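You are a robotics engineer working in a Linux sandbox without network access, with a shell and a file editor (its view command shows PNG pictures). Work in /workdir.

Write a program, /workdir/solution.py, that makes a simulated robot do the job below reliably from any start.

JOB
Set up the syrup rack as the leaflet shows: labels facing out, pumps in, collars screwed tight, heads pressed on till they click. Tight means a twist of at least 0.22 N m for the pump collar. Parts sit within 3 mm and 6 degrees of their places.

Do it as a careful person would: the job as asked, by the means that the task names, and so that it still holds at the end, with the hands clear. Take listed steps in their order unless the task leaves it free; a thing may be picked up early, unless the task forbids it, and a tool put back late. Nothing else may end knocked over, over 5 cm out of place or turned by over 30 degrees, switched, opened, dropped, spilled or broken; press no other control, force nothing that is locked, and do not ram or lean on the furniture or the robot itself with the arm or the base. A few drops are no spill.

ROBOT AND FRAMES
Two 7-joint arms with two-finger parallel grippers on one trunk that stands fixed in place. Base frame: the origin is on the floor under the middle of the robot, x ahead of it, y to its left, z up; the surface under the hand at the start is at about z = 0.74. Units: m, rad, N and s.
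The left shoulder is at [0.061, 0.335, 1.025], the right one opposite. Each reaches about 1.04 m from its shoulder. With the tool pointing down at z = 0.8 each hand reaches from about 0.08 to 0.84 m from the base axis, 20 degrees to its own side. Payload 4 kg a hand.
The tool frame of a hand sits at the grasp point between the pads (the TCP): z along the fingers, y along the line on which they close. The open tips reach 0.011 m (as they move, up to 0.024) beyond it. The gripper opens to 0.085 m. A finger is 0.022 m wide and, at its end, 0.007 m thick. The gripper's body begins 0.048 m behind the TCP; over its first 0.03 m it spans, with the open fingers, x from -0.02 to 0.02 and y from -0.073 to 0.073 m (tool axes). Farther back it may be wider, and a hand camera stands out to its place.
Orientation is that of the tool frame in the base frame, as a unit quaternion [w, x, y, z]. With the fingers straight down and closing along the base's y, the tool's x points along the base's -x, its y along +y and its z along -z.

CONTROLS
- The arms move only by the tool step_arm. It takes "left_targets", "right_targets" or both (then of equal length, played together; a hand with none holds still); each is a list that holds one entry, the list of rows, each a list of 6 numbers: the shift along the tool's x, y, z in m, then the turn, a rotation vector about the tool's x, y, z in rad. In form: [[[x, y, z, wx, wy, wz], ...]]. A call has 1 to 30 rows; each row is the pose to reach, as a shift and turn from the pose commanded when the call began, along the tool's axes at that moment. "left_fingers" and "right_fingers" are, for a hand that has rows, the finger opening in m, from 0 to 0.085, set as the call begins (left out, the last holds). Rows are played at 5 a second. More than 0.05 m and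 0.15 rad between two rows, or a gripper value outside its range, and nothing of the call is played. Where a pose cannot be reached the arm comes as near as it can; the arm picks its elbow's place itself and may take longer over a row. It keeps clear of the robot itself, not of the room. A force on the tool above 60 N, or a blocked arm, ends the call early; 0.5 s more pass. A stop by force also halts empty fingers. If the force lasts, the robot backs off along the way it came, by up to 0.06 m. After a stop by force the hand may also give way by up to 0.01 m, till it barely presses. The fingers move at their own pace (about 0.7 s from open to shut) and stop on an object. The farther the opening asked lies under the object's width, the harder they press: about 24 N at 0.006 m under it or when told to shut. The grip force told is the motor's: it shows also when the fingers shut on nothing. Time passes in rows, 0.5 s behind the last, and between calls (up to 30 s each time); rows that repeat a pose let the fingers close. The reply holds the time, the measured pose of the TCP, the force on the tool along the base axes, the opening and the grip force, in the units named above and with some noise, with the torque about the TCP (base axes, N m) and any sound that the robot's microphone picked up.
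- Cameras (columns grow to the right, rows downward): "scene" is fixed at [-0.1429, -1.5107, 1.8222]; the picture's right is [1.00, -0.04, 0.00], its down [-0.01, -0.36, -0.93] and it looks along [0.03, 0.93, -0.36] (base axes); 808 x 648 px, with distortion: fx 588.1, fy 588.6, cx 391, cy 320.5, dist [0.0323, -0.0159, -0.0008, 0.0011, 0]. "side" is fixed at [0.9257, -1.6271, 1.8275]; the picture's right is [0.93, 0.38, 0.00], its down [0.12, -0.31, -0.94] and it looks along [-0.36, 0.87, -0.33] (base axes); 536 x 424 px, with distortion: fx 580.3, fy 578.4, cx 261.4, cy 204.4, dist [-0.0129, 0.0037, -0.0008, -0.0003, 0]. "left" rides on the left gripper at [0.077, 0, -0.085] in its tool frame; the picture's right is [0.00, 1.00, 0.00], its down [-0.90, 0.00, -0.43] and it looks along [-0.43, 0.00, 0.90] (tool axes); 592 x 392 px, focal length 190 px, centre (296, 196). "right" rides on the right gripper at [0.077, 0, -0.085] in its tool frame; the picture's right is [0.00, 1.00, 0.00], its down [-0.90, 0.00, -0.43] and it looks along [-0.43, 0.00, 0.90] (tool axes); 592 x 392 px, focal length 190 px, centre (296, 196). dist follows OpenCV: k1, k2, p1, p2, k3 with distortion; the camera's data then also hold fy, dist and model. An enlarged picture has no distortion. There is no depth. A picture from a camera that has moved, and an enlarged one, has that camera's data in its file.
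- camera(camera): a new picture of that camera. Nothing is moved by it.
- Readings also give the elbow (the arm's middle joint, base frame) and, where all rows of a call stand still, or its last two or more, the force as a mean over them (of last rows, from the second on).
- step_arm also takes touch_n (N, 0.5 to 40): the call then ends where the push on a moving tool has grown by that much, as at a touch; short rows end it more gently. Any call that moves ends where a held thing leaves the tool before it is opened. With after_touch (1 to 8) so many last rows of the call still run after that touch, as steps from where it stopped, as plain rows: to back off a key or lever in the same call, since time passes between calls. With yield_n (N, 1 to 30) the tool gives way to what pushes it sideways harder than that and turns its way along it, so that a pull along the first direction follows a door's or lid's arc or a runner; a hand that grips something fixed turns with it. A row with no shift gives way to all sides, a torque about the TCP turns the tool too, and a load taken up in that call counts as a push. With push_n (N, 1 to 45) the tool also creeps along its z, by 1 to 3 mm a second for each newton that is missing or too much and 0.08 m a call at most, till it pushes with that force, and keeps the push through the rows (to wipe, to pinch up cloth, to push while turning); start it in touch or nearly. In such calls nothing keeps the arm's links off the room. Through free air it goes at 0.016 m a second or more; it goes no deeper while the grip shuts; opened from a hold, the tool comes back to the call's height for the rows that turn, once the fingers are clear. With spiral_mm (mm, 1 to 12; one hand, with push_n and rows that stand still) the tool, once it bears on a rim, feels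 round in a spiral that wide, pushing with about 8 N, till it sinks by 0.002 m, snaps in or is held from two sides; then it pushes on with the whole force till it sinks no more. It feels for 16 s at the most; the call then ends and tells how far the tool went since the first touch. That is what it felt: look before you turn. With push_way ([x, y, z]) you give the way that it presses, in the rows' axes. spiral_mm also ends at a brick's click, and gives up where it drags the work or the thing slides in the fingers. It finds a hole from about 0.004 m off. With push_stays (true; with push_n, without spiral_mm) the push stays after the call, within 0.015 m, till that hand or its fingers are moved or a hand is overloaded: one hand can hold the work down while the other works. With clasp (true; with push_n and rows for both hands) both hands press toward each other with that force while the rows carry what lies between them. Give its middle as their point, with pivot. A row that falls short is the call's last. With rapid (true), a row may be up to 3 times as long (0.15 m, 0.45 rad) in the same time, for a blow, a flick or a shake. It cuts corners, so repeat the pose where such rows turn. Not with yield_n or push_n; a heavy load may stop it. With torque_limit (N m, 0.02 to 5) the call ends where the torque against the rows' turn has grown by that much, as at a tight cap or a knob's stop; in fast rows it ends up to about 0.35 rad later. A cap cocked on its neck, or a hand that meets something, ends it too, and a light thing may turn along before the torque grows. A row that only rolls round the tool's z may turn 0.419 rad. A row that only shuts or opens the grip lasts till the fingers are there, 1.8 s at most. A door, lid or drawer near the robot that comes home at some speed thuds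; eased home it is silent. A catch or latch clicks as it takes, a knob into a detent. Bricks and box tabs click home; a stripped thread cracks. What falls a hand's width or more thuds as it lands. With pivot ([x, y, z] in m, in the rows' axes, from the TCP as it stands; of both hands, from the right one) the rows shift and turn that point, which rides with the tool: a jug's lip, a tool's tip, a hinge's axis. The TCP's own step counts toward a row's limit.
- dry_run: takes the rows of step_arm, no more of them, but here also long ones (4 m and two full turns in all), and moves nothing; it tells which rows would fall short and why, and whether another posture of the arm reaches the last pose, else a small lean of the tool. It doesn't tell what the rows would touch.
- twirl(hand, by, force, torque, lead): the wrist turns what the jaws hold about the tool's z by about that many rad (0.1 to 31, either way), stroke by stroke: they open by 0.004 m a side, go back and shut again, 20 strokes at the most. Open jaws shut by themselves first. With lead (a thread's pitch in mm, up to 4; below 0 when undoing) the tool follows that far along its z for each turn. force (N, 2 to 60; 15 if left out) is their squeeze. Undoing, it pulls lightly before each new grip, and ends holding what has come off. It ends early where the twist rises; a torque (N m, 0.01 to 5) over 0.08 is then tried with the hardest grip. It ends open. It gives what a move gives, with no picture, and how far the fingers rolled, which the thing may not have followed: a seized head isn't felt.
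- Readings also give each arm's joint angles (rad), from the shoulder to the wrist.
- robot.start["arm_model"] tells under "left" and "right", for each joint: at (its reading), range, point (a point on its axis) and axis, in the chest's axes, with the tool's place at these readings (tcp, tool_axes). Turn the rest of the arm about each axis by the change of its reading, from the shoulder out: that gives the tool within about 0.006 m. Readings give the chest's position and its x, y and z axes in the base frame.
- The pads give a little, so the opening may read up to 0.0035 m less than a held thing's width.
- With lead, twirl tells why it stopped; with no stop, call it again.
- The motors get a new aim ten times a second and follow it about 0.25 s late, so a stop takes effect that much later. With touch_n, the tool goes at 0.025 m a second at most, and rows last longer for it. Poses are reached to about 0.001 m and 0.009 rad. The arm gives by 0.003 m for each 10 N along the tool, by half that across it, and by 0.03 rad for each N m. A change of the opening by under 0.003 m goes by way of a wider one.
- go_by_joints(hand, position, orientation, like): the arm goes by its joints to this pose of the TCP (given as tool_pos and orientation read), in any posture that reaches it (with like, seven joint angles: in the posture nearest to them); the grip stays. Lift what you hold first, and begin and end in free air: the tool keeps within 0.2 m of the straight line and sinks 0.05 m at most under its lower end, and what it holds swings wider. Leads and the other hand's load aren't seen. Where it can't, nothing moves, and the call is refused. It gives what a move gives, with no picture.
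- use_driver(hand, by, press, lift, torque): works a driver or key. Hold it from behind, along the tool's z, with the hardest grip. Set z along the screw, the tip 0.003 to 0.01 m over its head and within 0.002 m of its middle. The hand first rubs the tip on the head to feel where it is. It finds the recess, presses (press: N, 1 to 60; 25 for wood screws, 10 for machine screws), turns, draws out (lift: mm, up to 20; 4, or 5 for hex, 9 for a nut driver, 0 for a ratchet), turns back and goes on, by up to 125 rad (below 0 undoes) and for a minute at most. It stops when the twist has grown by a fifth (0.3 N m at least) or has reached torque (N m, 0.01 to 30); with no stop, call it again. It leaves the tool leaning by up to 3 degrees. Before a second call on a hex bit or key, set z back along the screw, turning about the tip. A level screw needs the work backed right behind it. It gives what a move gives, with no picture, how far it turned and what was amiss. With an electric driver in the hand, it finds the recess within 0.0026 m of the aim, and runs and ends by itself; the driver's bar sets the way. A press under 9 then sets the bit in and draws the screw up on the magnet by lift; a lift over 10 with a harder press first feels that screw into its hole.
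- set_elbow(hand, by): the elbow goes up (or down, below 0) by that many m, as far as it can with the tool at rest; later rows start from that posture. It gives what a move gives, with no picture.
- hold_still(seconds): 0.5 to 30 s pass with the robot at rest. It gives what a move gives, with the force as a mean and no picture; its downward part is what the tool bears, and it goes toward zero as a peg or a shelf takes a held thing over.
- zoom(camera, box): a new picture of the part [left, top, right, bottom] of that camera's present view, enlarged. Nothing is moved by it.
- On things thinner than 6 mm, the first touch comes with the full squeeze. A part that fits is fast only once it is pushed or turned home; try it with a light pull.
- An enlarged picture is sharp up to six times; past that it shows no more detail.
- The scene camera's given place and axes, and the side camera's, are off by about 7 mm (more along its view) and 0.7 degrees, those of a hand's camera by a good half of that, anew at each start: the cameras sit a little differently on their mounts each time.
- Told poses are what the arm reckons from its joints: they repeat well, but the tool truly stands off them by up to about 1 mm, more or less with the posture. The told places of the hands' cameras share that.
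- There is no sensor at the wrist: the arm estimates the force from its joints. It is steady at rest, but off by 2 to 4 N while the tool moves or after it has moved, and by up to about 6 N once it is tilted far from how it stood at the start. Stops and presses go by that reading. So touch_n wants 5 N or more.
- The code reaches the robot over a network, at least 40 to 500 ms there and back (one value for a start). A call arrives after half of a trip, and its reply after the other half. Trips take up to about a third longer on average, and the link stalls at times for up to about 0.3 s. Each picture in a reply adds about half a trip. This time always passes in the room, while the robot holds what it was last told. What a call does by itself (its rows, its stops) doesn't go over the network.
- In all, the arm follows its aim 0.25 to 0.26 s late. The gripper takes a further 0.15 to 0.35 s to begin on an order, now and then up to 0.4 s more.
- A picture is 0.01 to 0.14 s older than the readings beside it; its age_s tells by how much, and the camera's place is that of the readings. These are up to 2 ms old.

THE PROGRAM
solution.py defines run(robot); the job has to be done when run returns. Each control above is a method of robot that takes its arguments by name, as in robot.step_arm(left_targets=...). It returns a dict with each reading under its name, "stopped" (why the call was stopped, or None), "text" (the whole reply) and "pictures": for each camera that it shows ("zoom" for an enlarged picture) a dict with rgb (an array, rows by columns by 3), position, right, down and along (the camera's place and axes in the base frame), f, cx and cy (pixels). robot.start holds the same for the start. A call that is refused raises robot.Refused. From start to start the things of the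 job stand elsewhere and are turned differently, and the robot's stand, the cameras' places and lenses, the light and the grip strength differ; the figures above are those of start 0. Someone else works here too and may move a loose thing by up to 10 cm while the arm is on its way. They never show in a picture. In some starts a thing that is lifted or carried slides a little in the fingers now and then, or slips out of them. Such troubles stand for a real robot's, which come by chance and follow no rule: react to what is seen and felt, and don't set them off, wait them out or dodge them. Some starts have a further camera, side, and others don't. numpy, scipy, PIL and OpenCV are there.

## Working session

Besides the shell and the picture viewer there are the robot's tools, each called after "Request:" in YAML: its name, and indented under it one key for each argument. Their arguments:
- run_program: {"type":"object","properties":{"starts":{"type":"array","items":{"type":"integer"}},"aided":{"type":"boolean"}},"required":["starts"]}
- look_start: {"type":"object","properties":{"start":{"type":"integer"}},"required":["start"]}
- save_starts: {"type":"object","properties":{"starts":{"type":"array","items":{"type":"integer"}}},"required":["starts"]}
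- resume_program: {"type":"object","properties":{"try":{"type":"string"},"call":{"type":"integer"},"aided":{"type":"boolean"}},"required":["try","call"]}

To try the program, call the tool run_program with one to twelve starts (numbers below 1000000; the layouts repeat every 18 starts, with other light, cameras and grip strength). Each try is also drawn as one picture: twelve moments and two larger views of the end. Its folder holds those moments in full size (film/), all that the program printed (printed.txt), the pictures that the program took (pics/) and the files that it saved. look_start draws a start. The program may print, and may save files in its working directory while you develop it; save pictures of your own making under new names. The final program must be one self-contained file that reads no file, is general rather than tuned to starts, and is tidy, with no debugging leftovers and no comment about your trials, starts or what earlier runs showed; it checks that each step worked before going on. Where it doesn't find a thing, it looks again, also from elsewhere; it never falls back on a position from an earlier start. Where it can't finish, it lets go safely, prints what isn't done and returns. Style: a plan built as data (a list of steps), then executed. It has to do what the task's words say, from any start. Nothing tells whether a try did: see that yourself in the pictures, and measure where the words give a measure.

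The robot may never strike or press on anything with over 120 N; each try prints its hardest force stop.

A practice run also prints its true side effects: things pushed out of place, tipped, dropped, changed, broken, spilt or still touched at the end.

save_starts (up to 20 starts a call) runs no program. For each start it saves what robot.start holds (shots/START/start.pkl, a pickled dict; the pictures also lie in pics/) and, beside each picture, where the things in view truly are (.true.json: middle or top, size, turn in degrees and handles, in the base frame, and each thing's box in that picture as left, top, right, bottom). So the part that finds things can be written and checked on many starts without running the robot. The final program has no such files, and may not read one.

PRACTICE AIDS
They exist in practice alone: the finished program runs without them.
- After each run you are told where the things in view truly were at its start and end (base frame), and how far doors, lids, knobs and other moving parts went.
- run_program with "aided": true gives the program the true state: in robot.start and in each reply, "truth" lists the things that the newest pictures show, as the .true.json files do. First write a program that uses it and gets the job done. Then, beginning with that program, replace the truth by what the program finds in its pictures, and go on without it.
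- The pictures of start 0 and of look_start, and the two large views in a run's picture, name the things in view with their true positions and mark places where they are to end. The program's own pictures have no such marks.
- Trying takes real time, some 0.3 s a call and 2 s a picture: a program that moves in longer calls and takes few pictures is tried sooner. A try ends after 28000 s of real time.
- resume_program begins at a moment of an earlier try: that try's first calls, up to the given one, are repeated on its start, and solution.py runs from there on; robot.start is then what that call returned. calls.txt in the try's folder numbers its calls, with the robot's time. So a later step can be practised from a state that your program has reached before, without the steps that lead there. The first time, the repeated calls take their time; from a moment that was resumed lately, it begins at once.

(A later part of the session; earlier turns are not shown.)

```bash
cd /workdir && cat runs/008_start2/log.txt | cut -c1-330
```

```text
1 t=3.3/5/0 step L=8 R=8 | [0.4858,0.2433,1.0546] F[-0.6,-1.2,0.6] T[0.05,-0.18,-0.07] g0.0853/0.0 q[1.0,0.5,1.3,1.5,-0.5,1.5,0.4] [0.4328,-0.1557,1.1058] F[1.0,0.4,-0.6] T[-0.02,0.13,0.2] g0.0853/0.1 q[1.3,0.4,1.3,1.4,-0.4,1.6,0.1] 
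2 t=5.3/7/0 step L=6 R=6 | [0.4501,0.3999,1.0795] F[-0.7,1.0,0.4] T[-0.31,-0.19,-0.23] g0.0853/0.1 q[1.3,0.2,1.7,1.8,-0.3,1.2,0.5] [0.4493,-0.3995,1.0806] F[1.1,1.9,-0.3] T[-0.15,0.13,0.02] g0.0853/0.1 q[1.3,0.1,1.7,1.8,-0.2,1.1,0.4] 
3 t=10.7/16/0 go_b hand=left position=[0.45, 0.4, 1.0799] orientation=[0.0, 0.992, -0.003, 0.129] like=[-0.2, 0.0, 0.0, 1.8, 0.0, 1.1, 0.2] | [0.45,0.4001,1.0799] F[1.4,0.4,-0.4] T[-0.29,0.06,-0.35] g0.0853/0.1 q[0.1,0.0,0.3,1.8,-0.1,1.1,0.3] 
4 t=16.0/23/0 go_b hand=right position=[0.4498, -0.3999, 1.0802] orientation=[0.0, 0.992, 0.001, 0.128] like=[-0.2, 0.0, 0.0, 1.8, 0.0, 1.1, 0.2] | [0.4498,-0.3998,1.0802] F[1.6,0.3,-1.7] T[-0.04,0.24,-0.03] g0.0853/0.1 q[-0.0,0.0,0.2,1.8,-0.1,1.1,0.3] 
5 t=17.8/27/0 step L=1 Lfingers=0.042 | [0.4501,0.4002,1.0798] F[0.5,-0.5,0.5] T[-0.1,0.1,-0.26] g0.0424/0.0 q[0.1,0.0,0.3,1.8,-0.1,1.1,0.3] 
6 t=20.8/30/0 step L=10 | [0.7343,0.4547,0.9157] F[0.8,0.4,1.3] T[-0.23,0.08,-0.27] g0.0424/0.1 q[0.2,0.7,0.4,1.5,-0.1,0.4,-0.4] 
7 zoom left 3.0
    hover bottle [-1.09  0.53  0.   -0.    0.   -0.11] 1.0
8 t=22.8/35/0 step L=3 | [0.7326,0.4554,0.8801] F[1.4,1.6,1.9] T[-0.28,0.22,-0.27] g0.0424/0.0 q[0.2,0.8,0.4,1.6,-0.1,0.3,-0.4] 
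    at [-0.25  0.07 -0.27  0.19  0.01 -0.1 ]
9 t=24.4/38/0 step L=1 Lfingers=0.0 | [0.733,0.4548,0.8802] F[4.1,0.4,0.9] T[-0.31,0.49,-0.22] g0.0276/29.7 q[0.2,0.8,0.4,1.6,-0.1,0.3,-0.4] 
10 t=25.8/40/0 step L=3 | [0.7326,0.4553,0.9195] F[3.6,0.9,-1.9] T[-0.22,0.42,-0.12] g0.0276/29.5 q[0.2,0.7,0.4,1.5,-0.1,0.4,-0.4] 
11 zoom left 3.0
    inhand [ 1.07  0.68  0.06 -0.08 -0.03 -0.07] 0.9875 pos [0.7414 0.4608 0.7806] tilt 0.2 [([0.743, 0.461, 0.846], -10.0, 0)]
12 t=31.0/52/0 step L=19 | [0.6999,0.0537,0.9242] F[0.5,-1.5,-7.4] T[-0.06,-0.1,-0.23] g0.0272/29.2 q[0.1,0.7,-0.3,1.4,-0.3,0.5,0.8] 
13 zoom left 2.0
    inhand [ 4.57 -1.29  2.88  0.14  2.52  0.87] 0.975 pos [0.7106 0.0428 0.785 ] tilt 2.4 [([0.709, 0.044, 0.851], -92.0, 2)]
    rack [-0.56  0.2  -0.   -0.   -0.   -0.05] 0.8734296985849176
14 t=32.5/57/0 step L=1 | [0.6992,0.0536,0.9171] F[-1.8,-0.6,-5.7] T[0.01,-0.31,-0.03] g0.0272/29.5 q[0.1,0.8,-0.3,1.4,-0.3,0.5,0.8] 
    at [-0.83  0.14 32.24 -0.41 -0.13  0.05]
15 t=35.2/63/0 step touch_n=8 L=5 | [0.7011,0.0532,0.8867] F[-1.8,-0.7,-2.1] T[0.12,-0.29,0.01] g0.0272/30.1 q[0.1,0.8,-0.3,1.4,-0.3,0.5,0.8] stopped in row 5 (left hand): the force on the tool changed by as much as was asked; the commanded pose now lies on the row's line, as far along as the tool got stopped in row 5 (left hand
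    at [ 1.07 -0.26  1.84 -0.    0.24  0.14]
16 zoom left 3.0
    inhand [ 0.41 -0.85  0.53 -0.24  0.32  1.08] 0.9716891234396311 pos [0.7077 0.0455 0.7469] tilt 0.2 [([0.708, 0.045, 0.813], -92.0, 0)]
17 t=37.4/68/0 step L=1 Lfingers=0.044 | [0.7,0.053,0.8868] F[0.3,0.3,-3.5] T[-0.22,-0.17,-0.29] g0.044/0.0 q[0.1,0.8,-0.3,1.4,-0.3,0.5,0.8] 
18 t=38.4/70/0 step L=1 | [0.7,0.0537,0.926] F[-1.1,-0.4,-2.3] T[-0.07,-0.38,-0.15] g0.044/0.0 q[0.1,0.7,-0.3,1.4,-0.2,0.6,0.8] 
19 zoom left 3.0
    bottle [ 0.27  0.31  2.37 -0.   -0.   -1.86] 0.9827586206896551 [{'name': 'banana bottle', 'centre': [0.708, 0.045, 0.813], 'size': [0.05, 0.05, 0.133], 'yaw': -92.0, 'tilt': 0, 'foot_top_z': [0.746, 0.879]}]
20 t=42.6/77/0 step L=14 | [0.4497,0.451,1.08] F[1.4,-0.2,-0.5] T[-0.06,0.08,-0.38] g0.044/0.0 q[-0.3,0.1,0.1,1.7,-0.1,1.1,0.4] 
21 t=44.5/80/0 step R=1 Rfingers=0.026 | [0.45,-0.3997,1.08] F[1.3,2.2,0.7] T[-0.22,0.23,-0.03] g0.0265/0.0 q[-0.0,0.0,0.2,1.8,-0.1,1.1,0.3] 
22 t=47.2/84/0 step R=9 | [0.6713,-0.2691,0.9449] F[1.0,2.0,1.3] T[-0.26,0.3,-0.07] g0.0265/0.1 q[-0.3,0.5,-0.4,1.9,-0.7,0.1,1.0] 
23 zoom right 3.0
    hover stem [ 0.26  0.46  0.    0.   -0.    0.  ] 0.8775723780612923
24 t=49.3/88/0 step R=3 | [0.6721,-0.2679,0.9092] F[0.3,0.9,0.9] T[-0.04,0.17,0.05] g0.0265/0.0 q[-0.4,0.6,-0.5,1.9,-0.7,-0.0,1.1] 
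    at [ 0.45 -0.23 -0.37  0.09 -0.01  0.03]
25 t=50.8/91/0 step R=1 Rfingers=0.0 | [0.6719,-0.2677,0.9094] F[0.4,1.6,0.6] T[-0.29,0.01,-0.1] g0.012/29.3 q[-0.4,0.6,-0.5,1.9,-0.7,-0.0,1.1] 
26 t=53.2/96/0 step R=8 | [0.6711,-0.2671,1.0441] F[0.6,1.9,0.0] T[-0.19,0.09,-0.16] g0.012/30.4 q[-0.0,0.3,-0.0,1.7,-0.6,0.4,0.8] 
27 zoom right 3.0
    inhand [-0.06  0.17 -0.72 -0.15  0.02 -0.09] 0.9741095909812801 pos [ 0.6789 -0.2637  1.0034] tilt 0.1 [([0.679, -0.264, 0.965], -90.0, 0)]
28 t=56.5/104/0 step R=9 | [0.6995,0.0426,1.0525] F[0.6,2.2,0.8] T[-0.31,0.12,-0.22] g0.012/30.0 q[0.8,0.6,0.4,1.3,-0.2,0.6,-0.1] 
29 zoom right 3.0
    inhand [1.06 0.04 1.86 0.07 0.74 0.06] 0.7256493635040655 pos [0.709  0.0468 1.0111] tilt 0.7 [([0.707, 0.046, 0.974], -90.0, 0)]
    bottle [0. 0. 0. 0. 0. 0.] 0.0
30 t=58.0/109/0 step R=1 | [0.6978,0.0421,1.0502] F[0.3,2.1,1.2] T[-0.07,0.05,-0.12] g0.012/29.7 q[0.8,0.6,0.4,1.3,-0.1,0.6,-0.2] 
31 t=64.2/121/0 step touch_n=8 R=15 | [0.6999,0.0425,0.9204] F[1.6,2.5,6.0] T[-0.12,-0.12,-0.19] g0.012/29.7 q[0.8,0.8,0.4,1.5,-0.2,0.2,-0.2] 
    at [ 2.06  0.04 -0.79  0.11 -0.67  0.02]
32 zoom right 3.0
    inhand [-1.87  0.04  2.04  0.04 -0.05  0.03] 0.7374644033456198 pos [0.7093 0.0463 0.8762] tilt 0.6 [([0.707, 0.046, 0.842], -91.0, 0)]
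33 t=66.6/126/0 step R=1 Rfingers=0.04 | [0.6997,0.0424,0.9202] F[0.4,1.5,0.7] T[-0.16,0.1,0.03] g0.0405/0.1 q[0.8,0.8,0.4,1.5,-0.2,0.2,-0.2] 
34 t=67.6/127/0 step R=1 | [0.668,0.0413,0.9447] F[0.5,2.7,1.2] T[-0.21,0.08,-0.21] g0.0405/0.1 q[0.9,0.7,0.4,1.5,-0.2,0.3,-0.2] 
35 zoom right 4.0
    stem [0.61 0.2  0.81 0.01 0.21 0.  ] 0.7368908368921888 [{'name': 'pump stem', 'centre': [0.61, -0.265, 0.83], 'size': [0.028, 0.028, 0.165], 'yaw': -90.0, 'tilt': 0, 'foot_top_z': [0.748, 0.913]}, {'name': 'pump stem', 'centre': [0.61, -0.325, 0.83], 'size': [0.028, 0.028, 0.165], 'yaw': -90.0, 'tilt': 0, 'foot_top_z': [0.7
36 t=72.0/135/0 step R=15 | [0.4491,-0.4491,1.0793] F[0.8,2.0,0.3] T[-0.26,0.05,0.05] g0.0405/0.0 q[0.2,0.1,0.6,1.7,-0.1,1.1,0.5] 
37 t=73.4/139/0 step L=1 Lfingers=0.052 | [0.4505,0.4507,1.08] F[0.4,0.8,-0.4] T[-0.21,-0.08,-0.14] g0.0519/0.0 q[-0.3,0.1,0.1,1.7,-0.1,1.1,0.4] 
38 t=76.8/144/0 step L=12 | [0.7048,0.3196,0.803] F[1.8,2.3,1.9] T[-0.42,0.26,-0.26] g0.0519/0.0 q[0.2,0.8,0.2,1.8,0.1,0.0,-0.4] 
39 zoom left 3.0
    hover collar [-1.51 -0.25 -0.    0.   -0.    0.  ] 0.992533332702924
40 t=78.7/148/0 step L=3 | [0.7027,0.3204,0.7677] F[0.7,0.1,1.1] T[-0.15,0.06,-0.26] g0.0519/0.1 q[0.2,0.9,0.2,1.8,0.1,-0.1,-0.4] 
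    at [-0.04  0.37  0.01 -0.03  0.    0.31]
41 t=80.8/153/0 step L=1 Lfingers=0.0 | [0.7028,0.3206,0.7674] F[0.9,0.5,0.7] T[-0.17,0.07,-0.27] g0.0379/29.8 q[0.2,0.9,0.2,1.8,0.1,-0.1,-0.4] 
42 t=82.1/156/0 step L=2 | [0.7029,0.3202,0.7978] F[1.3,0.1,1.3] T[-0.1,0.18,-0.13] g0.0379/29.9 q[0.2,0.8,0.2,1.8,0.1,0.0,-0.4] 
43 zoom left 3.0
    inhand [ 0.68 -0.59  0.94  0.02  0.51 -0.05] 0.9862172064366223 pos [0.7128 0.3224 0.7701] tilt 0.5 [([0.714, 0.322, 0.779], -171.0, 0)]
44 t=85.8/167/0 step L=12 | [0.6614,0.0421,0.9568] F[1.9,1.4,1.2] T[-0.34,0.25,-0.34] g0.0379/29.7 q[0.9,0.7,0.4,1.4,0.2,0.7,-0.9] 
45 zoom left 3.5
    inhand [ 0.03 -0.03  0.02  0.03  0.17  0.  ] 0.9725465916517332 pos [0.6705 0.0449 0.9288] tilt 0.1 [([0.671, 0.045, 0.938], -171.0, 1)]
    stem [-0.3   0.4   1.25 -0.28 -0.5  -0.  ] 0.674271872070811
46 t=87.5/171/0 step L=2 | [0.6957,0.0457,0.9542] F[1.1,0.6,0.5] T[-0.19,0.18,-0.22] g0.0379/29.7 q[0.8,0.7,0.4,1.3,0.2,0.7,-0.8] 
    at [-0.23  1.77  3.33 -0.15 -0.08 -0.37]
47 t=88.5/175/0 step L=1 | [0.6955,0.043,0.9535] F[0.7,1.7,1.2] T[-0.42,0.2,-0.37] g0.0379/29.4 q[0.8,0.7,0.4,1.3,0.2,0.7,-0.8] 
    at [-0.43 -0.93  2.63  0.06 -0.17  0.16]
48 zoom left 5.0
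    inhand [-0.09  0.01  0.12  0.08 -0.07 -0.04] 0.9900197846534037 pos [0.7057 0.045  0.9255] tilt 0.1 [([0.707, 0.045, 0.935], -171.0, 1)]
49 t=92.4/184/0 step touch_n=8 L=7 | [0.6969,0.0437,0.8995] F[2.1,0.9,2.9] T[-0.2,0.45,-0.19] g0.0379/29.4 q[0.8,0.8,0.4,1.3,0.2,0.6,-0.9] stopped in row 7 (left hand): the force on the tool changed by as much as was asked; the commanded pose now lies on the row's line, as far along as the tool got stopped in row 7 (left hand): 
    collar foot over neck top [ 0.0007 -0.     -0.0071]
50 zoom left 5.0
    inhand [ 0.03 -0.02  0.14  0.14  0.48  0.01] 0.90741764011362 pos [0.7066 0.0459 0.8716] tilt 0.7 [([0.707, 0.046, 0.881], -171.0, 0)]
    [[0.8223612647445565, 0.1491332270049316, 0.5490730651296131, -0.0065225646843671825], [0.17795708697526566, -0.9840379686464598, 0.0007426017961588093, -3.143828308974084e-05], [0.5404194902508702, 0.09710075625475556, -0.8357740231017855, 0.02912621639258739], [0.0, 0.0, 0.0, 1.0]]
```

```bash
cd /workdir && cat build.sh && for f in src/*.py; do echo "#### $f"; cat $f; done | head -c 29000
```

```text
#!/bin/bash
cd /workdir; cat src/*.py "$@" > solution.py; cat src/*.py > lib.py
#### src/00_head.py
"""Sets up the syrup rack as its leaflet shows: bottles, pump stems, collars, heads, tags.

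The rack stands at the edge of the arms' reach, so parts are taken with a leaning hand whose
camera looks down on them. Each part is measured before it is gripped, in the fingers, and in
its place.
"""
from dataclasses import dataclass
from functools import cached_property

import cv2
import numpy as np
from scipy.spatial import ConvexHull
from scipy.spatial.transform import Rotation

TABLE_Z = 0.74
UP = np.array([0.0, 0.0, 1.0])
OPEN = 0.085


# ---------------------------------------------------------------------------- poses

def turn(vector):
    return Rotation.from_rotvec(vector).as_matrix()


def turn_of(matrix):
    return Rotation.from_matrix(matrix).as_rotvec()


def pose(position, axes=np.eye(3)):
    position, axes = np.asarray(position, float), np.asarray(axes, float)
    out = np.zeros(np.broadcast_shapes(position.shape[:-1], axes.shape[:-2]) + (4, 4))
    out[..., :3, :3], out[..., :3, 3], out[..., 3, 3] = axes, position, 1.0
    return out


def upright(x, y, z, yaw=0.0):
    return pose([x, y, z], turn(UP * yaw))


def inverse(frame):
    return np.linalg.inv(frame)


def apply(frame, points):
    points = np.asarray(points, float)
    if points.ndim == 1:
        return frame[..., :3, :3] @ points + frame[..., :3, 3]
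    return points @ np.swapaxes(frame[..., :3, :3], -1, -2) + frame[..., None, :3, 3]


def shifted(frame, shift):
    return pose(frame[..., :3, 3] + shift, frame[..., :3, :3])


def turned_about(frame, point, vector):
    spin = turn(vector)
    return pose(point - spin @ point, spin) @ frame


def wrap(angle, period=2 * np.pi):
    return (angle + period / 2) % period - period / 2


def yaw_of(frame):
    return np.arctan2(frame[..., 1, 0] - frame[..., 0, 1], frame[..., 0, 0] + frame[..., 1, 1])


def tilt_of(frame):
    return np.arccos(np.clip(frame[..., 2, 2], -1, 1))


def length(vectors):
    return np.linalg.norm(vectors, axis=-1)


def unit(vectors):
    return vectors / np.maximum(length(vectors), 1e-12)[..., None]


def leaning(heading, lean):
    """Tool axes that point down and out along a heading, with the camera on the upper side."""
    heading, lean = np.broadcast_arrays(heading, lean)
    return (turn(heading[..., None] * UP) @ turn(lean[..., None] * np.array([0.0, -1.0, 0.0]))
            @ np.diag([1.0, -1.0, -1.0]))


class Setback(Exception):
    """A step did not go as planned; it may be tried again."""

#### src/10_arm.py

# ---------------------------------------------------------------------------- arms

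ROW_SHIFT, ROW_TURN, ROW_ROLL = 0.046, 0.14, 0.38
WRIST_TO_TCP, UPPER_ARM, FOREARM = 0.3095, 0.4208, 0.3143


class Arm:
    """One arm: its readings, its kinematics and the rows that move it."""

    def __init__(self, rig, name):
        start = rig.robot.start
        model = start["arm_model"][name]
        chest = pose(start["chest position"], np.array(start["chest axes"]).T)
        self.rig, self.name = rig, name
        self.zero, self.limits = np.array(model["at"]), np.array(model["range"])
        self.points = apply(chest, model["point"])
        self.axes = unit(np.array(model["axis"]) @ chest[:3, :3].T)
        self.crosses = np.cross(np.eye(3), self.axes[:, None])
        self.tip = chest @ pose(model["tcp"], Rotation.from_matrix(np.array(model["tool_axes"]).T).as_matrix())
        self.shoulder = np.r_[self.points[0, :2], self.points[1, 2]]
        self.side = np.sign(self.shoulder[1])
        self.aim = self.tool
        self.mount = np.zeros(6)

    def reading(self, key):
        return np.array(self.rig.reply[f"{self.name}_{key}"], float)

    @property
    def tool(self):
        return pose(self.reading("tool_pos"), Rotation.from_quat(np.roll(self.reading("orientation"), -1)).as_matrix())

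    @property
    def joints(self):
        return self.reading("joint angles")

    @property
    def gap(self):
        return float(self.reading("finger_gap"))

    @property
    def force(self):
        return self.reading("ft_force")

    def chain(self, joints):
        """Tool pose, joint places and joint axes for joint angles of shape (n, 7)."""
        angles = (joints - self.zero)[..., None, None]
        spins = np.eye(3) + np.sin(angles) * self.crosses + (1 - np.cos(angles)) * (self.crosses @ self.crosses)
        links = pose(self.points - (spins @ self.points[..., None])[..., 0], spins)
        for i in range(1, 7):
            links[:, i] = links[:, i - 1] @ links[:, i]
        points = (links[..., :3, :3] @ self.points[..., None])[..., 0] + links[..., :3, 3]
        return links[:, 6] @ self.tip, points, (links[..., :3, :3] @ self.axes[..., None])[..., 0]

    def follow(self, joints, paths):
        """Joint angles (n, steps, 7) along tool paths (n, steps, 4, 4), and whether each path is kept to."""
        joints = np.tile(joints, (len(paths), 1)) if np.ndim(joints) == 1 else joints
        track, kept = [], np.ones(len(paths), bool)
        for goal in np.swapaxes(paths, 0, 1):
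            for share in (0.5, 1.0, 1.0):
                tool, points, axes = self.chain(joints)
                jacobian = np.concatenate([np.cross(axes, tool[:, None, :3, 3] - points), axes], -1)
                error = np.c_[goal[:, :3, 3] - tool[:, :3, 3],
                              np.cross(tool[:, :3, :3], goal[:, :3, :3], axis=1).sum(-1) / 2]
                normal = np.swapaxes(jacobian, 1, 2) @ jacobian + 1e-5 * np.eye(6)
                step = (jacobian @ np.linalg.solve(normal, error[..., None]))[..., 0]
                joints = joints + share * np.clip(step, -1, 1)
            kept &= abs(step).max(1) < 0.06
            kept &= ((joints > self.limits[:, 0] + 0.06) & (joints < self.limits[:, 1] - 0.06)).all(1)
            track.append(joints)
        return np.stack(track, 1), kept

    def wrist(self, tools):
        return tools[..., :3, 3] - WRIST_TO_TCP * tools[..., :3, 2] - self.shoulder

    def coordinates(self, tool):
        """Place, lean and twist of a tool pose; paths straight in these keep the last joint in its range."""
        back = -tool[:3, 2]
        swing = unit(np.cross(UP, back)) * np.arccos(np.clip(back[2], -1, 1))
        flat = turn(-swing) @ tool[:3, 0]
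        wrist = self.wrist(tool)
        bearing = np.arctan2(wrist[1], wrist[0])
        return np.r_[tool[:3, 3], swing, bearing + wrap(np.arctan2(flat[1], flat[0]) - bearing)]

    def path(self, stops, speed=1.0):
        """Tool poses, one per row, through the stops; the first stop is where the path begins."""
        rows = []
        for first, last in zip(stops, stops[1:]):
            a, b = self.coordinates(first), self.coordinates(last)
            angle = np.hypot(length(b[3:6] - a[3:6]), b[6] - a[6]) + abs(np.cross(a[3:6], b[3:6])[2]) / 2
            count = int(np.ceil(max(length(b[:3] - a[:3]) / ROW_SHIFT, angle / ROW_TURN, 0.01) / speed))
            way = a + (b - a) * np.linspace(0, 1, count + 1)[1:, None]
            rows.append(pose(way[:, :3], turn(way[:, 3:6]) @ leaning(way[:, 6], 0.0)))
        return np.concatenate(rows)

    def rows(self, poses):
        steps = inverse(self.aim) @ np.asarray(poses)
        return [np.c_[steps[:, :3, 3], turn_of(steps[:, :3, :3])].tolist()]

    def play(self, poses, fingers=None, **options):
        return self.rig.play({self: poses}, {self: fingers}, **options)

    def go(self, *stops, speed=1.0, rest=0, **options):
        rows = self.path([self.aim, *stops], speed)
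        return self.play(list(rows) + [rows[-1]] * rest, **options)

    def exact(self, goal):
        """The aim that brings the measured tool pose to the goal."""
        return goal @ inverse(self.tool) @ self.aim


class Rig:
    """The robot's two arms and its newest readings."""

    def __init__(self, robot):
        self.robot, self.reply = robot, robot.start
        self.arms = [Arm(self, "left"), Arm(self, "right")]

    def other(self, arm):
        return self.arms[1 - self.arms.index(arm)]

    def play(self, paths, fingers=None, **options):
        """Plays tool poses on one arm or both; returns why the move ended early, or None."""
        count = max(len(poses) for poses in paths.values())
        paths = {arm: list(poses) + [poses[-1]] * (count - len(poses)) for arm, poses in paths.items()}
        for begin in range(0, count, 30):
            call = dict(options)
            for arm, poses in paths.items():
                call[arm.name + "_targets"] = arm.rows(poses[begin:begin + 30])
                if begin == 0 and fingers and fingers.get(arm) is not None:
                    call[arm.name + "_fingers"] = float(np.clip(fingers[arm], 0, OPEN))
            self.reply = self.robot.step_arm(**call)
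            stop = self.reply["stopped"] or next((key for key in self.reply if "out of reach" in key), None)
            for arm, poses in paths.items():
                if stop or "push_n" in options:
                    arm.aim = arm.tool
                else:
                    aim = poses[begin:begin + 30][-1]
                    miss = inverse(aim) @ arm.tool
                    arm.aim = aim @ pose(0.25 * miss[:3, 3], turn(0.25 * turn_of(miss[:3, :3])))
            if stop:
                return stop
        return None

#### src/20_vision.py

# ---------------------------------------------------------------------------- cameras

CAMERA = pose([0.0769, 0.0, -0.0844], turn([0.0, -0.4445, 0.0]) @ turn(UP * np.pi / 2))
MOUNT_SPREAD = np.array([0.003, 0.003, 0.005, 0.006, 0.006, 0.006])

# Straight edges of the open gripper's outline, for the finger at +y (tool frame, mm).
GRIPPER_EDGES = np.array([
    [-10.99, 42.69, 8.33, -10.98, 42.64, -25.21], [9.94, 50.32, 8.95, 9.67, 43.83, 9.35],
    [5.99, 42.44, 10.82, -6.01, 42.30, 10.51], [17.27, 29.42, -66.82, 17.33, 38.58, -56.05],
    [-11.68, 61.50, -42.37, -11.97, 59.75, -57.12], [12.02, 70.52, -64.05, 12.03, 73.25, -42.70],
    [7.16, 66.27, -33.09, 6.91, 61.27, -31.02], [7.35, 55.47, -22.47, 6.82, 55.77, -8.77],
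    [10.21, 11.30, -48.20, 10.09, 6.90, -48.28]]).reshape(-1, 2, 3) / 1000


def mounted(mount):
    return pose(mount[:3], turn(mount[3:6]))


class View:
    """A hand camera's picture, with the camera's place corrected for its mount."""

    def __init__(self, picture, mount, gap):
        axes = np.stack([picture["right"], picture["down"], picture["along"]], 1)
        told = pose(picture["position"], Rotation.from_matrix(axes).as_matrix())
        self.tool, self.gap = told @ inverse(CAMERA), gap
        self.frame = told @ mounted(mount)
        self.eye = self.frame[:3, 3]
        self.focal, self.centre = picture["f"], np.array([picture["cx"], picture["cy"]]) - 0.5
        self.rgb = cv2.GaussianBlur(np.asarray(picture["rgb"], np.float32), (0, 0), 0.7)
        self.size = np.array(self.rgb.shape[1::-1])

    @cached_property
    def slopes(self):
        down, across = np.gradient(np.log(self.rgb + 25), axis=(0, 1))
        return across, down

    def project(self, points):
        local = (points - self.eye) @ self.frame[:3, :3]
        return self.centre + self.focal * local[..., :2] / np.maximum(local[..., 2:], 0.004)

    def ray(self, pixels):
        flat = (np.asarray(pixels, float) - self.centre) / self.focal
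        return np.concatenate([flat, np.ones_like(flat[..., :1])], -1) @ self.frame[:3, :3].T

    def hit(self, pixels, height):
        """Where the pixels' rays meet the level plane at that height."""
        rays = self.ray(pixels)
        return self.eye + rays * ((height - self.eye[2]) / np.minimum(rays[..., 2:], -1e-3))

    def shows(self, pixels, margin=1):
        return ((pixels >= margin) & (pixels <= self.size - 1 - margin)).all(-1)


def sample(image, pixels, how=cv2.INTER_LINEAR):
    grid = np.asarray(pixels, np.float32)
    if grid.ndim == 2:
        return sample(image, grid[None], how)[0]
    return cv2.remap(image, grid, None, how, borderMode=cv2.BORDER_REPLICATE)


def peaks(strength, offsets, weight=1.0):
    """Offset and height of the best peak in each row of edge strengths."""
    before, here, after = strength[:, :-2], strength[:, 1:-1], strength[:, 2:]
    score = np.where((here > before) & (here >= after), (strength * weight)[:, 1:-1], 0)
    row, at = np.arange(len(strength)), score.argmax(1)
    a, b, c = before[row, at], here[row, at], after[row, at]
    fine = np.clip(0.5 * (a - c) / np.minimum(a - 2 * b + c, -1e-9), -1, 1)
    return offsets[at + 1] + fine * (offsets[1] - offsets[0]), np.where(score[row, at] > 0, b, 0)


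def best_shift(strength, offsets, jacobian, spread, count=500):
    """The change of parameters that lays the most outline points on edges, by shrinking random search."""
    random = np.random.default_rng(0)
< truncated lines 329-351 >
...pper's outline; also the share of edges found."""
    counts = np.maximum(4, (length(GRIPPER_EDGES[:, 1] - GRIPPER_EDGES[:, 0]) * 1000).astype(int).clip(0, 20))
    points = np.concatenate([np.linspace(a, b, n) for (a, b), n in zip(GRIPPER_EDGES, counts)])
    ahead = points + np.repeat(GRIPPER_EDGES[:, 1] - GRIPPER_EDGES[:, 0], counts, 0) * 0.01
    mirror = np.array([1, -1, 1])
    points, ahead = np.r_[points, ahead * mirror], np.r_[ahead, points * mirror]
    views = [View(picture, np.zeros(6), OPEN) for picture in pictures]

    def pixels(mount, where):
        local = apply(inverse(CAMERA @ mounted(mount)), where)
        return np.concatenate([view.centre + view.focal * local[:, :2] / local[:, 2:] for view in views])

    mount = np.zeros(6)
    for reach, share in ((26, 1.0), (8, 0.4), (3, 0), (2, 0), (2, 0)):
        at = pixels(mount, points)
        normals = unit(pixels(mount, ahead) - at) @ np.array([[0, 1], [-1, 0]])
        jacobian = np.stack([((pixels(mount + 1e-5 * e, points) - at) * normals).sum(1) / 1e-5 for e in np.eye(6)], 1)
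        offsets = np.arange(-reach, reach + 0.1, 0.5)
        lines = np.split(at[:, None] + normals[:, None] * offsets[:, None], len(views))
        grey = np.concatenate([sample(v.rgb.mean(-1), line, cv2.INTER_CUBIC) for v, line in zip(views, lines)])
        inside = np.concatenate([v.shows(line) for v, line in zip(views, lines)])
        if share:
            rise = np.gradient(np.log(grey.clip(0) + 10), axis=1).clip(0) * inside
            mount += best_shift(rise / (rise + 0.1), offsets, jacobian, MOUNT_SPREAD * share, 700)
        else:
            misses, height = peaks(np.gradient(grey, axis=1), offsets)
            found = (height > 3) & inside.all(1)
            with_bias = np.c_[jacobian, np.ones(len(misses))]
            step = robust_step(with_bias, misses, 0.3 * found, np.r_[mount, 0], np.r_[MOUNT_SPREAD, 0.3], 0.35)
            mount += step[:6]
    return mount, np.mean(found & (abs(misses - with_bias @ step) < 0.6))

#### src/30_shapes.py

# ---------------------------------------------------------------------------- shapes

def ring(radius, height, sides=36):
    angles = np.arange(sides) * 2 * np.pi / sides
    return np.c_[radius * np.cos(angles), radius * np.sin(angles), np.full(sides, height)]


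def oblong(x, y, half_x, half_y, height):
    return np.array([[x + a * half_x, y + b * half_y, height] for a, b in ((1, 1), (-1, 1), (-1, -1), (1, -1))])


class Solid:
    """A convex piece of a thing, from its corners in mm."""

    def __init__(self, corners, turned=False, traced=True):
        self.corners, self.turned, self.traced = np.concatenate(corners) / 1000, turned, traced
        self.planes = np.unique(ConvexHull(self.corners).equations.round(6), axis=0)
        low, high = self.corners.min(0), self.corners.max(0)
        self.middle, self.half = (low + high) / 2, (high - low) / 2

    def distance(self, points):
        """Signed distance from the box or cylinder that holds the piece."""
        off = abs(points - self.middle)
        if self.turned:
            off = np.stack([np.hypot(off[..., 0], off[..., 1]), off[..., 2]], -1) - self.half[1:]
        else:
            off = off - self.half
        return length(off.clip(0)) + off.max(-1).clip(None, 0)

    def hides(self, points, eye, swell):
        near = points @ self.planes[:, :3].T + self.planes[:, 3] - swell
        far = self.planes[:, :3] @ eye + self.planes[:, 3] - swell
        cross = near / np.where(near == far, 1e-12, near - far)
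        enter = np.where(near >= far, cross, 0).max(1).clip(0)
        return enter < np.where(near < far, cross, 1).min(1).clip(None, 1)


def lathe(*profile, traced=True):
    return Solid([ring(radius, height) for radius, height in profile], True, traced)


def block(x, y, half_x, half_y, foot, top, traced=True):
    return Solid([oblong(x, y, half_x, half_y, foot), oblong(x, y, half_x, half_y, top)], traced=traced)


def rounded_square(half, radius, height):
    arc = ring(radius, 0, 16)
    return np.concatenate([corner + arc[(arc[:, :2] * corner[:2] > -1e-6).all(1)]
                           for corner in oblong(0, 0, half - radius, half - radius, height)])


def pipe(radius, *ends):
    way = unit(np.subtract(ends[1], ends[0]))
    section = ring(radius, 0, 12) @ np.stack([np.cross([0, 1, 0], way), [0, 1, 0], way])
    return Solid([section + end for end in ends])


class Shape:
    """A thing's solids, and the loops (mm) that show on its upper faces. Its front looks along -x."""

    def __init__(self, solids, loops=(), spacing=0.002):
        self.solids, self.loops, self.spacing = solids, [np.asarray(loop) / 1000 for loop in loops], spacing
        self.corners = np.concatenate([solid.corners for solid in solids])
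        self.middle = (self.corners.min(0) + self.corners.max(0)) / 2
        self.radius = length(self.corners - self.middle).max()


def finger_tip(gap):
    """How far beyond the TCP the fingers end at that opening."""
    return np.sqrt(0.0572 ** 2 - (gap / 2 - 0.005) ** 2) - 0.0325


def gripper_balls(gap):
    """The hand as balls (x, y, z, radius) in its tool frame."""
    half, tip, shut = gap / 2, finger_tip(gap), 1 - gap / OPEN
    knuckle = (0.062 - 0.006 * shut ** 2, -0.090 + 0.024 * shut)
    rods = [((-0.0072, 0, 0.0072), (half + 0.0038, tip - 0.0038), (half + 0.0038, tip - 0.034), 0.0038, 6),
            ((0,), (half + 0.0075, tip - 0.017), (half + 0.0075, tip - 0.038), 0.007, 4),
            ((0,), (half + 0.016, tip - 0.049), (half + 0.016, tip - 0.049), 0.009, 1),
            ((-0.011, 0.011), (half + 0.008, tip - 0.046), (0.0132, -0.0805), 0.008, 6),
            ((-0.006, 0.006), (half + 0.0245, tip - 0.052), knuckle, 0.0075, 5)]
    finger = np.array([[x, y, z, radius] for xs, a, b, radius, count in rods for x in xs
                       for y, z in np.linspace(a, b, count)])
    palm = [[0, y, -0.068, 0.02] for y in (-0.015, 0.015)] + [[0, 0, -0.105, 0.04]]
    wrist = [[0, 0, z, 0.048] for z in np.linspace(-0.14, -WRIST_TO_TCP, 5)]
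    camera = [[0.082, 0, -0.096, 0.024], [0.06, 0, -0.12, 0.016]] + [[0.06, y, -0.153, 0.026] for y in (-0.027, 0.027)]
    return np.concatenate([finger, finger * [1, -1, 1, 1], palm, wrist, camera])


def behind_hand(view, points, swell=0.0015):
    balls = gripper_balls(view.gap)
    balls = balls[(balls[:, 0] < 0.03) & (balls[:, 2] > -0.11)]
    centres, sights = apply(view.tool, balls[:, :3]) - view.eye, points - view.eye
    along = unit(sights) @ centres.T
    nearest = np.clip(along, 0, length(sights)[:, None])
    return (length(centres) ** 2 - nearest * (2 * along - nearest) < (balls[:, 3] + swell) ** 2).any(1)


def behind(shape, frame, eye, points, swell):
    back = inverse(frame)
    points, eye = apply(back, points), apply(back, eye)
    sights = unit(points - eye)
    near = length(np.cross(sights, shape.middle - eye)) < shape.radius + abs(swell)
    hidden = np.zeros(len(points), bool)
    if near.any():
        hidden[near] = np.any([solid.hides(points[near], eye, swell) for solid in shape.solids], 0)
    return hidden


def in_sight(view, points, screens=()):
    seen = view.shows(view.project(points), 2) & ~behind_hand(view, points)
    for thing in screens:
        seen[seen] = ~behind(thing.shape, thing.frame, view.eye, points[seen], 0.0015)
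    return seen


def outline(shape, frame, view, screens=()):
    """Points (thing's frame) on the edges that a view shows of a thing, and the edges' normals in the picture."""
    loops = [loop for loop in shape.loops if apply(inverse(frame), view.eye)[2] > loop[0, 2]]
    for solid in shape.solids:
        if solid.traced:
            flat = view.project(apply(frame, solid.corners)).astype(np.float32)
            loops.append(solid.corners[cv2.convexHull(flat, returnPoints=False)[:, 0]])
    spacing = max(shape.spacing, 1.5 * length(apply(frame, shape.middle) - view.eye) / view.focal)
    points, ways = [], []
    for loop in loops:
        sides = np.roll(loop, -1, 0) - loop
        ends = np.cumsum(length(sides))
        count = max(6, int(ends[-1] / spacing))
        marks = (np.arange(count) + 0.5) * ends[-1] / count
        at = np.searchsorted(ends, marks)
        ways.append(unit(sides[at]))
        points.append(loop[at] + sides[at] - ways[-1] * (ends[at] - marks)[:, None])
    points, ways = np.concatenate(points), np.concatenate(ways)
    placed = apply(frame, points)
    seen = in_sight(view, placed, screens) & ~behind(shape, frame, view.eye, placed, -0.0002)
    along = view.project(apply(frame, points[seen] + 1e-4 * ways[seen])) - view.project(placed[seen])
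    return points[seen], unit(along) @ np.array([[0, 1], [-1, 0]])


def edge_strength(view, pixels, normals, offsets):
    """How sharply the colour changes along each normal, from 0 to 1; edges that run another way count little."""
    lines = pixels[:, None] + normals[:, None] * offsets[:, None]
    across, down = (sample(slope, lines, cv2.INTER_CUBIC) for slope in view.slopes)
    nx, ny = normals[:, :1, None], normals[:, 1:, None]
    change = (length(across * nx + down * ny) - length(across * ny - down * nx)).clip(0) * view.shows(lines)
    return change / (change + 0.06)


def fit(shape, guess, views, spread, basis=None, screens=(), reach=0.004):
    """Lays a thing's outline on the edges in the views.

    The pose may shift along and turn about the axes of the basis by about the spread; edges are
    looked for as far as the reach. Returns the pose and the share of its outline that lies on edges.
    """
    basis = pose(guess[:3, 3]) if basis is None else basis
    spread, state = np.maximum(spread, 1e-6), np.zeros(6)
    inner, match = inverse(basis) @ guess, 0.0

    def placed(change):
        return basis @ mounted(change) @ inner

    for searching, share in ((True, 1.0), (False, 0.2), (False, 0.1)):
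        frame, strengths, jacobians, grains = placed(state), [], [], []
        nudged = np.stack([placed(state + 1e-5 * e) for e in np.eye(6)])
        sizes = [length(apply(frame, shape.middle) - view.eye) / view.focal for view in views]
        span = max(reach * share, 2.5 * min(sizes))
        offsets = np.linspace(-span, span, int(np.clip(4 * span / min(sizes), 11, 91)))
        for view, size in zip(views, sizes):
            points, normals = outline(shape, frame, view, screens)
            if len(points):
                pixels = view.project(apply(frame, points))
                strengths.append(edge_strength(view, pixels, normals, offsets / size))
                jacobians.append(((view.project(apply(nudged, points)) - pixels) * normals).sum(-1).T * size / 1e-5)
                grains.append(np.full(len(points), 0.0002 + 0.5 * size))
        if sum(map(len, grains)) < 10:
            return guess, 0.0
        strength, jacobian, grain = np.concatenate(strengths), np.concatenate(jacobians), np.concatenate(grains)
        if searching:
            state += best_shift(strength, offsets, jacobian, spread)
        else:
            misses, height = peaks(strength, offsets, np.exp(-0.5 * (offsets / span) ** 2))
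            step = robust_step(jacobian, misses, height * (height > 0.2), state, spread, grain)
            state += step
            match = np.mean(np.clip(4 * height - 0.8, 0, 1) * (abs(misses - jacobian @ step) < 2 * grain))
    return placed(state), float(match)

#### src/35_parts.py

POCKET_YS = 0.090 * np.array([1.5, 0.5, -0.5, -1.5])
SLOT_X, RACK_TOP, POCKET_FLOOR, SLOT_FLOOR = -0.0603, 0.032, 0.005, 0.019
NECK_TOP, STEM_TOP, STAND_TOP, TAG_FOOT = 0.1325, 0.0442, 0.1284, 0.004
STAND_HOLES = oblong(0, 0, 0.035, 0.030, STAND_TOP)

RACK = Shape([block(-18, 0, 58.6, 180, 0, 30, traced=False)],
             [oblong(-18, 0, 58.6, 180, 32)]
             + [oblong(x, y, half_x, half_y, z) for y in POCKET_YS * 1000 for x, half_x, half_y, z in (
                 (0, 27.35, 27.35, 32), (0, 25.75, 25.75, 30.2), (-60.3, 4.9, 24, 32), (-60.3, 3.35, 22.4, 30.2))],
             spacing=0.006)
STAND = Shape([block(0, 0, 57, 51, 0, 128.2, traced=False)], [oblong(0, 0, 57, 51, 128.4)], spacing=0.004)
BOTTLE = Shape([Solid([rounded_square(23.5, 4.5, 0), rounded_square(24.5, 5.5, 2), rounded_square(24.5, 5.5, 98),
                       rounded_square(22.9, 3.9, 101.9), rounded_square(19.6, 0.6, 103.5)]),
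                lathe((22, 103.5), (19.3, 108), (13.5, 112.5), traced=False),
                lathe((13.5, 112.5), (14, 118), (14, 129), (13.4, 132.5))],
               [ring(10.36, 131.8), ring(13.4, 132.5)], spacing=0.003)
STEM = Shape([lathe((13.4, 0), (13.4, 2)), lathe((6.05, 2), (6.05, 42.7), (4.55, 44.2)),
              lathe((9, 0), (9, -35), (2.5, -46)), lathe((2.5, -46), (2.5, -120.5))], spacing=0.0015)
COLLAR = Shape([lathe((18.6, 0), (18.6, 16.6), (17.2, 18))], [ring(6.68, 18), ring(17.2, 18)], spacing=0.0015)
HEAD = Shape([lathe((15, 12), (15, 22), (13.2, 24)), lathe((11, 0), (11, 12)),
              pipe(3.5, (-14, 0, 16.5), (-36.8, 0, 15)), pipe(3.4, (-36.8, 0, 15), (-40, 0, 9.5))],
             [ring(13.2, 24)], spacing=0.0015)
TAG = Shape([block(0, 0, 3, 22, 0, 38)], [oblong(0, 0, 3, 22, 38)], spacing=0.0015)
HOLDER = Shape([block(0, 0, 15, 40, 0, 12, traced=False)])

# Room left for the leaflet and the wall behind the rack, and for whatever lies past the stem stand.
LEAFLET = Shape([block(5, -15, 8, 222, -5, 305)])
LEAFLET_ON_RACK = pose([0.057, 0, 0.002], turn([0, np.radians(30), 0]))
BACKDROP = Shape([block(325, 0, 50, 1500, 0, 1500), block(190, -15, 85, 222, 0, 90), block(230, -15, 45, 222, 0, 200)])
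NEIGHBOURS = Shape([block(15, -385, 125, 300, 0, 112), block(235, -505, 115, 300, 0, 300),
                    block(0, -615, 190, 300, 0, 230), block(-150, -460, 40, 300, 0, 25)])


@dataclass(frozen=True, eq=False)
class Kind:
    """How a kind of part is gripped. Heights are in the part's own frame."""
    name: str
    shape: Shape
    width: float            # between the pads
    grip_height: float      # where the pads meet its axis
    grip_floor: float       # the fingers stay above this
    lift: float             # straight up by this much, it is clear of what it stood in
    leans: tuple            # of the hand, in degrees, the best first
    round: bool = False     # it may sit at any turn about its axis
    flat_sided: bool = False


KINDS = {kind.name: kind for kind in (
    Kind("bottle", BOTTLE, 0.028, 0.126, 0.1145, 0.040, (30, 36, 24, 42, 18, 48, 55, 10, 0)),
    Kind("stem", STEM, 0.012, 0.031, 0.008, 0.135, (42, 36, 48, 30, 55, 62, 70), round=True),
    Kind("collar", COLLAR, 0.038, 0.013, 0.0025, 0.030, (34, 28, 40, 22, 46, 16, 52, 10, 0), round=True),
    Kind("head", HEAD, 0.030, 0.017, 0.003, 0.030, (30, 24, 36, 42, 18, 48, 13, 7, 0)),
    Kind("tag", TAG, 0.044, 0.031, 0.018, 0.030, (48, 53, 58), flat_sided=True))}


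@dataclass(eq=False)
class Thing:
    """Something on the table, and its pose as last measured."""
    shape: Shape
    frame: np.ndarray
    kind: Kind = No
```

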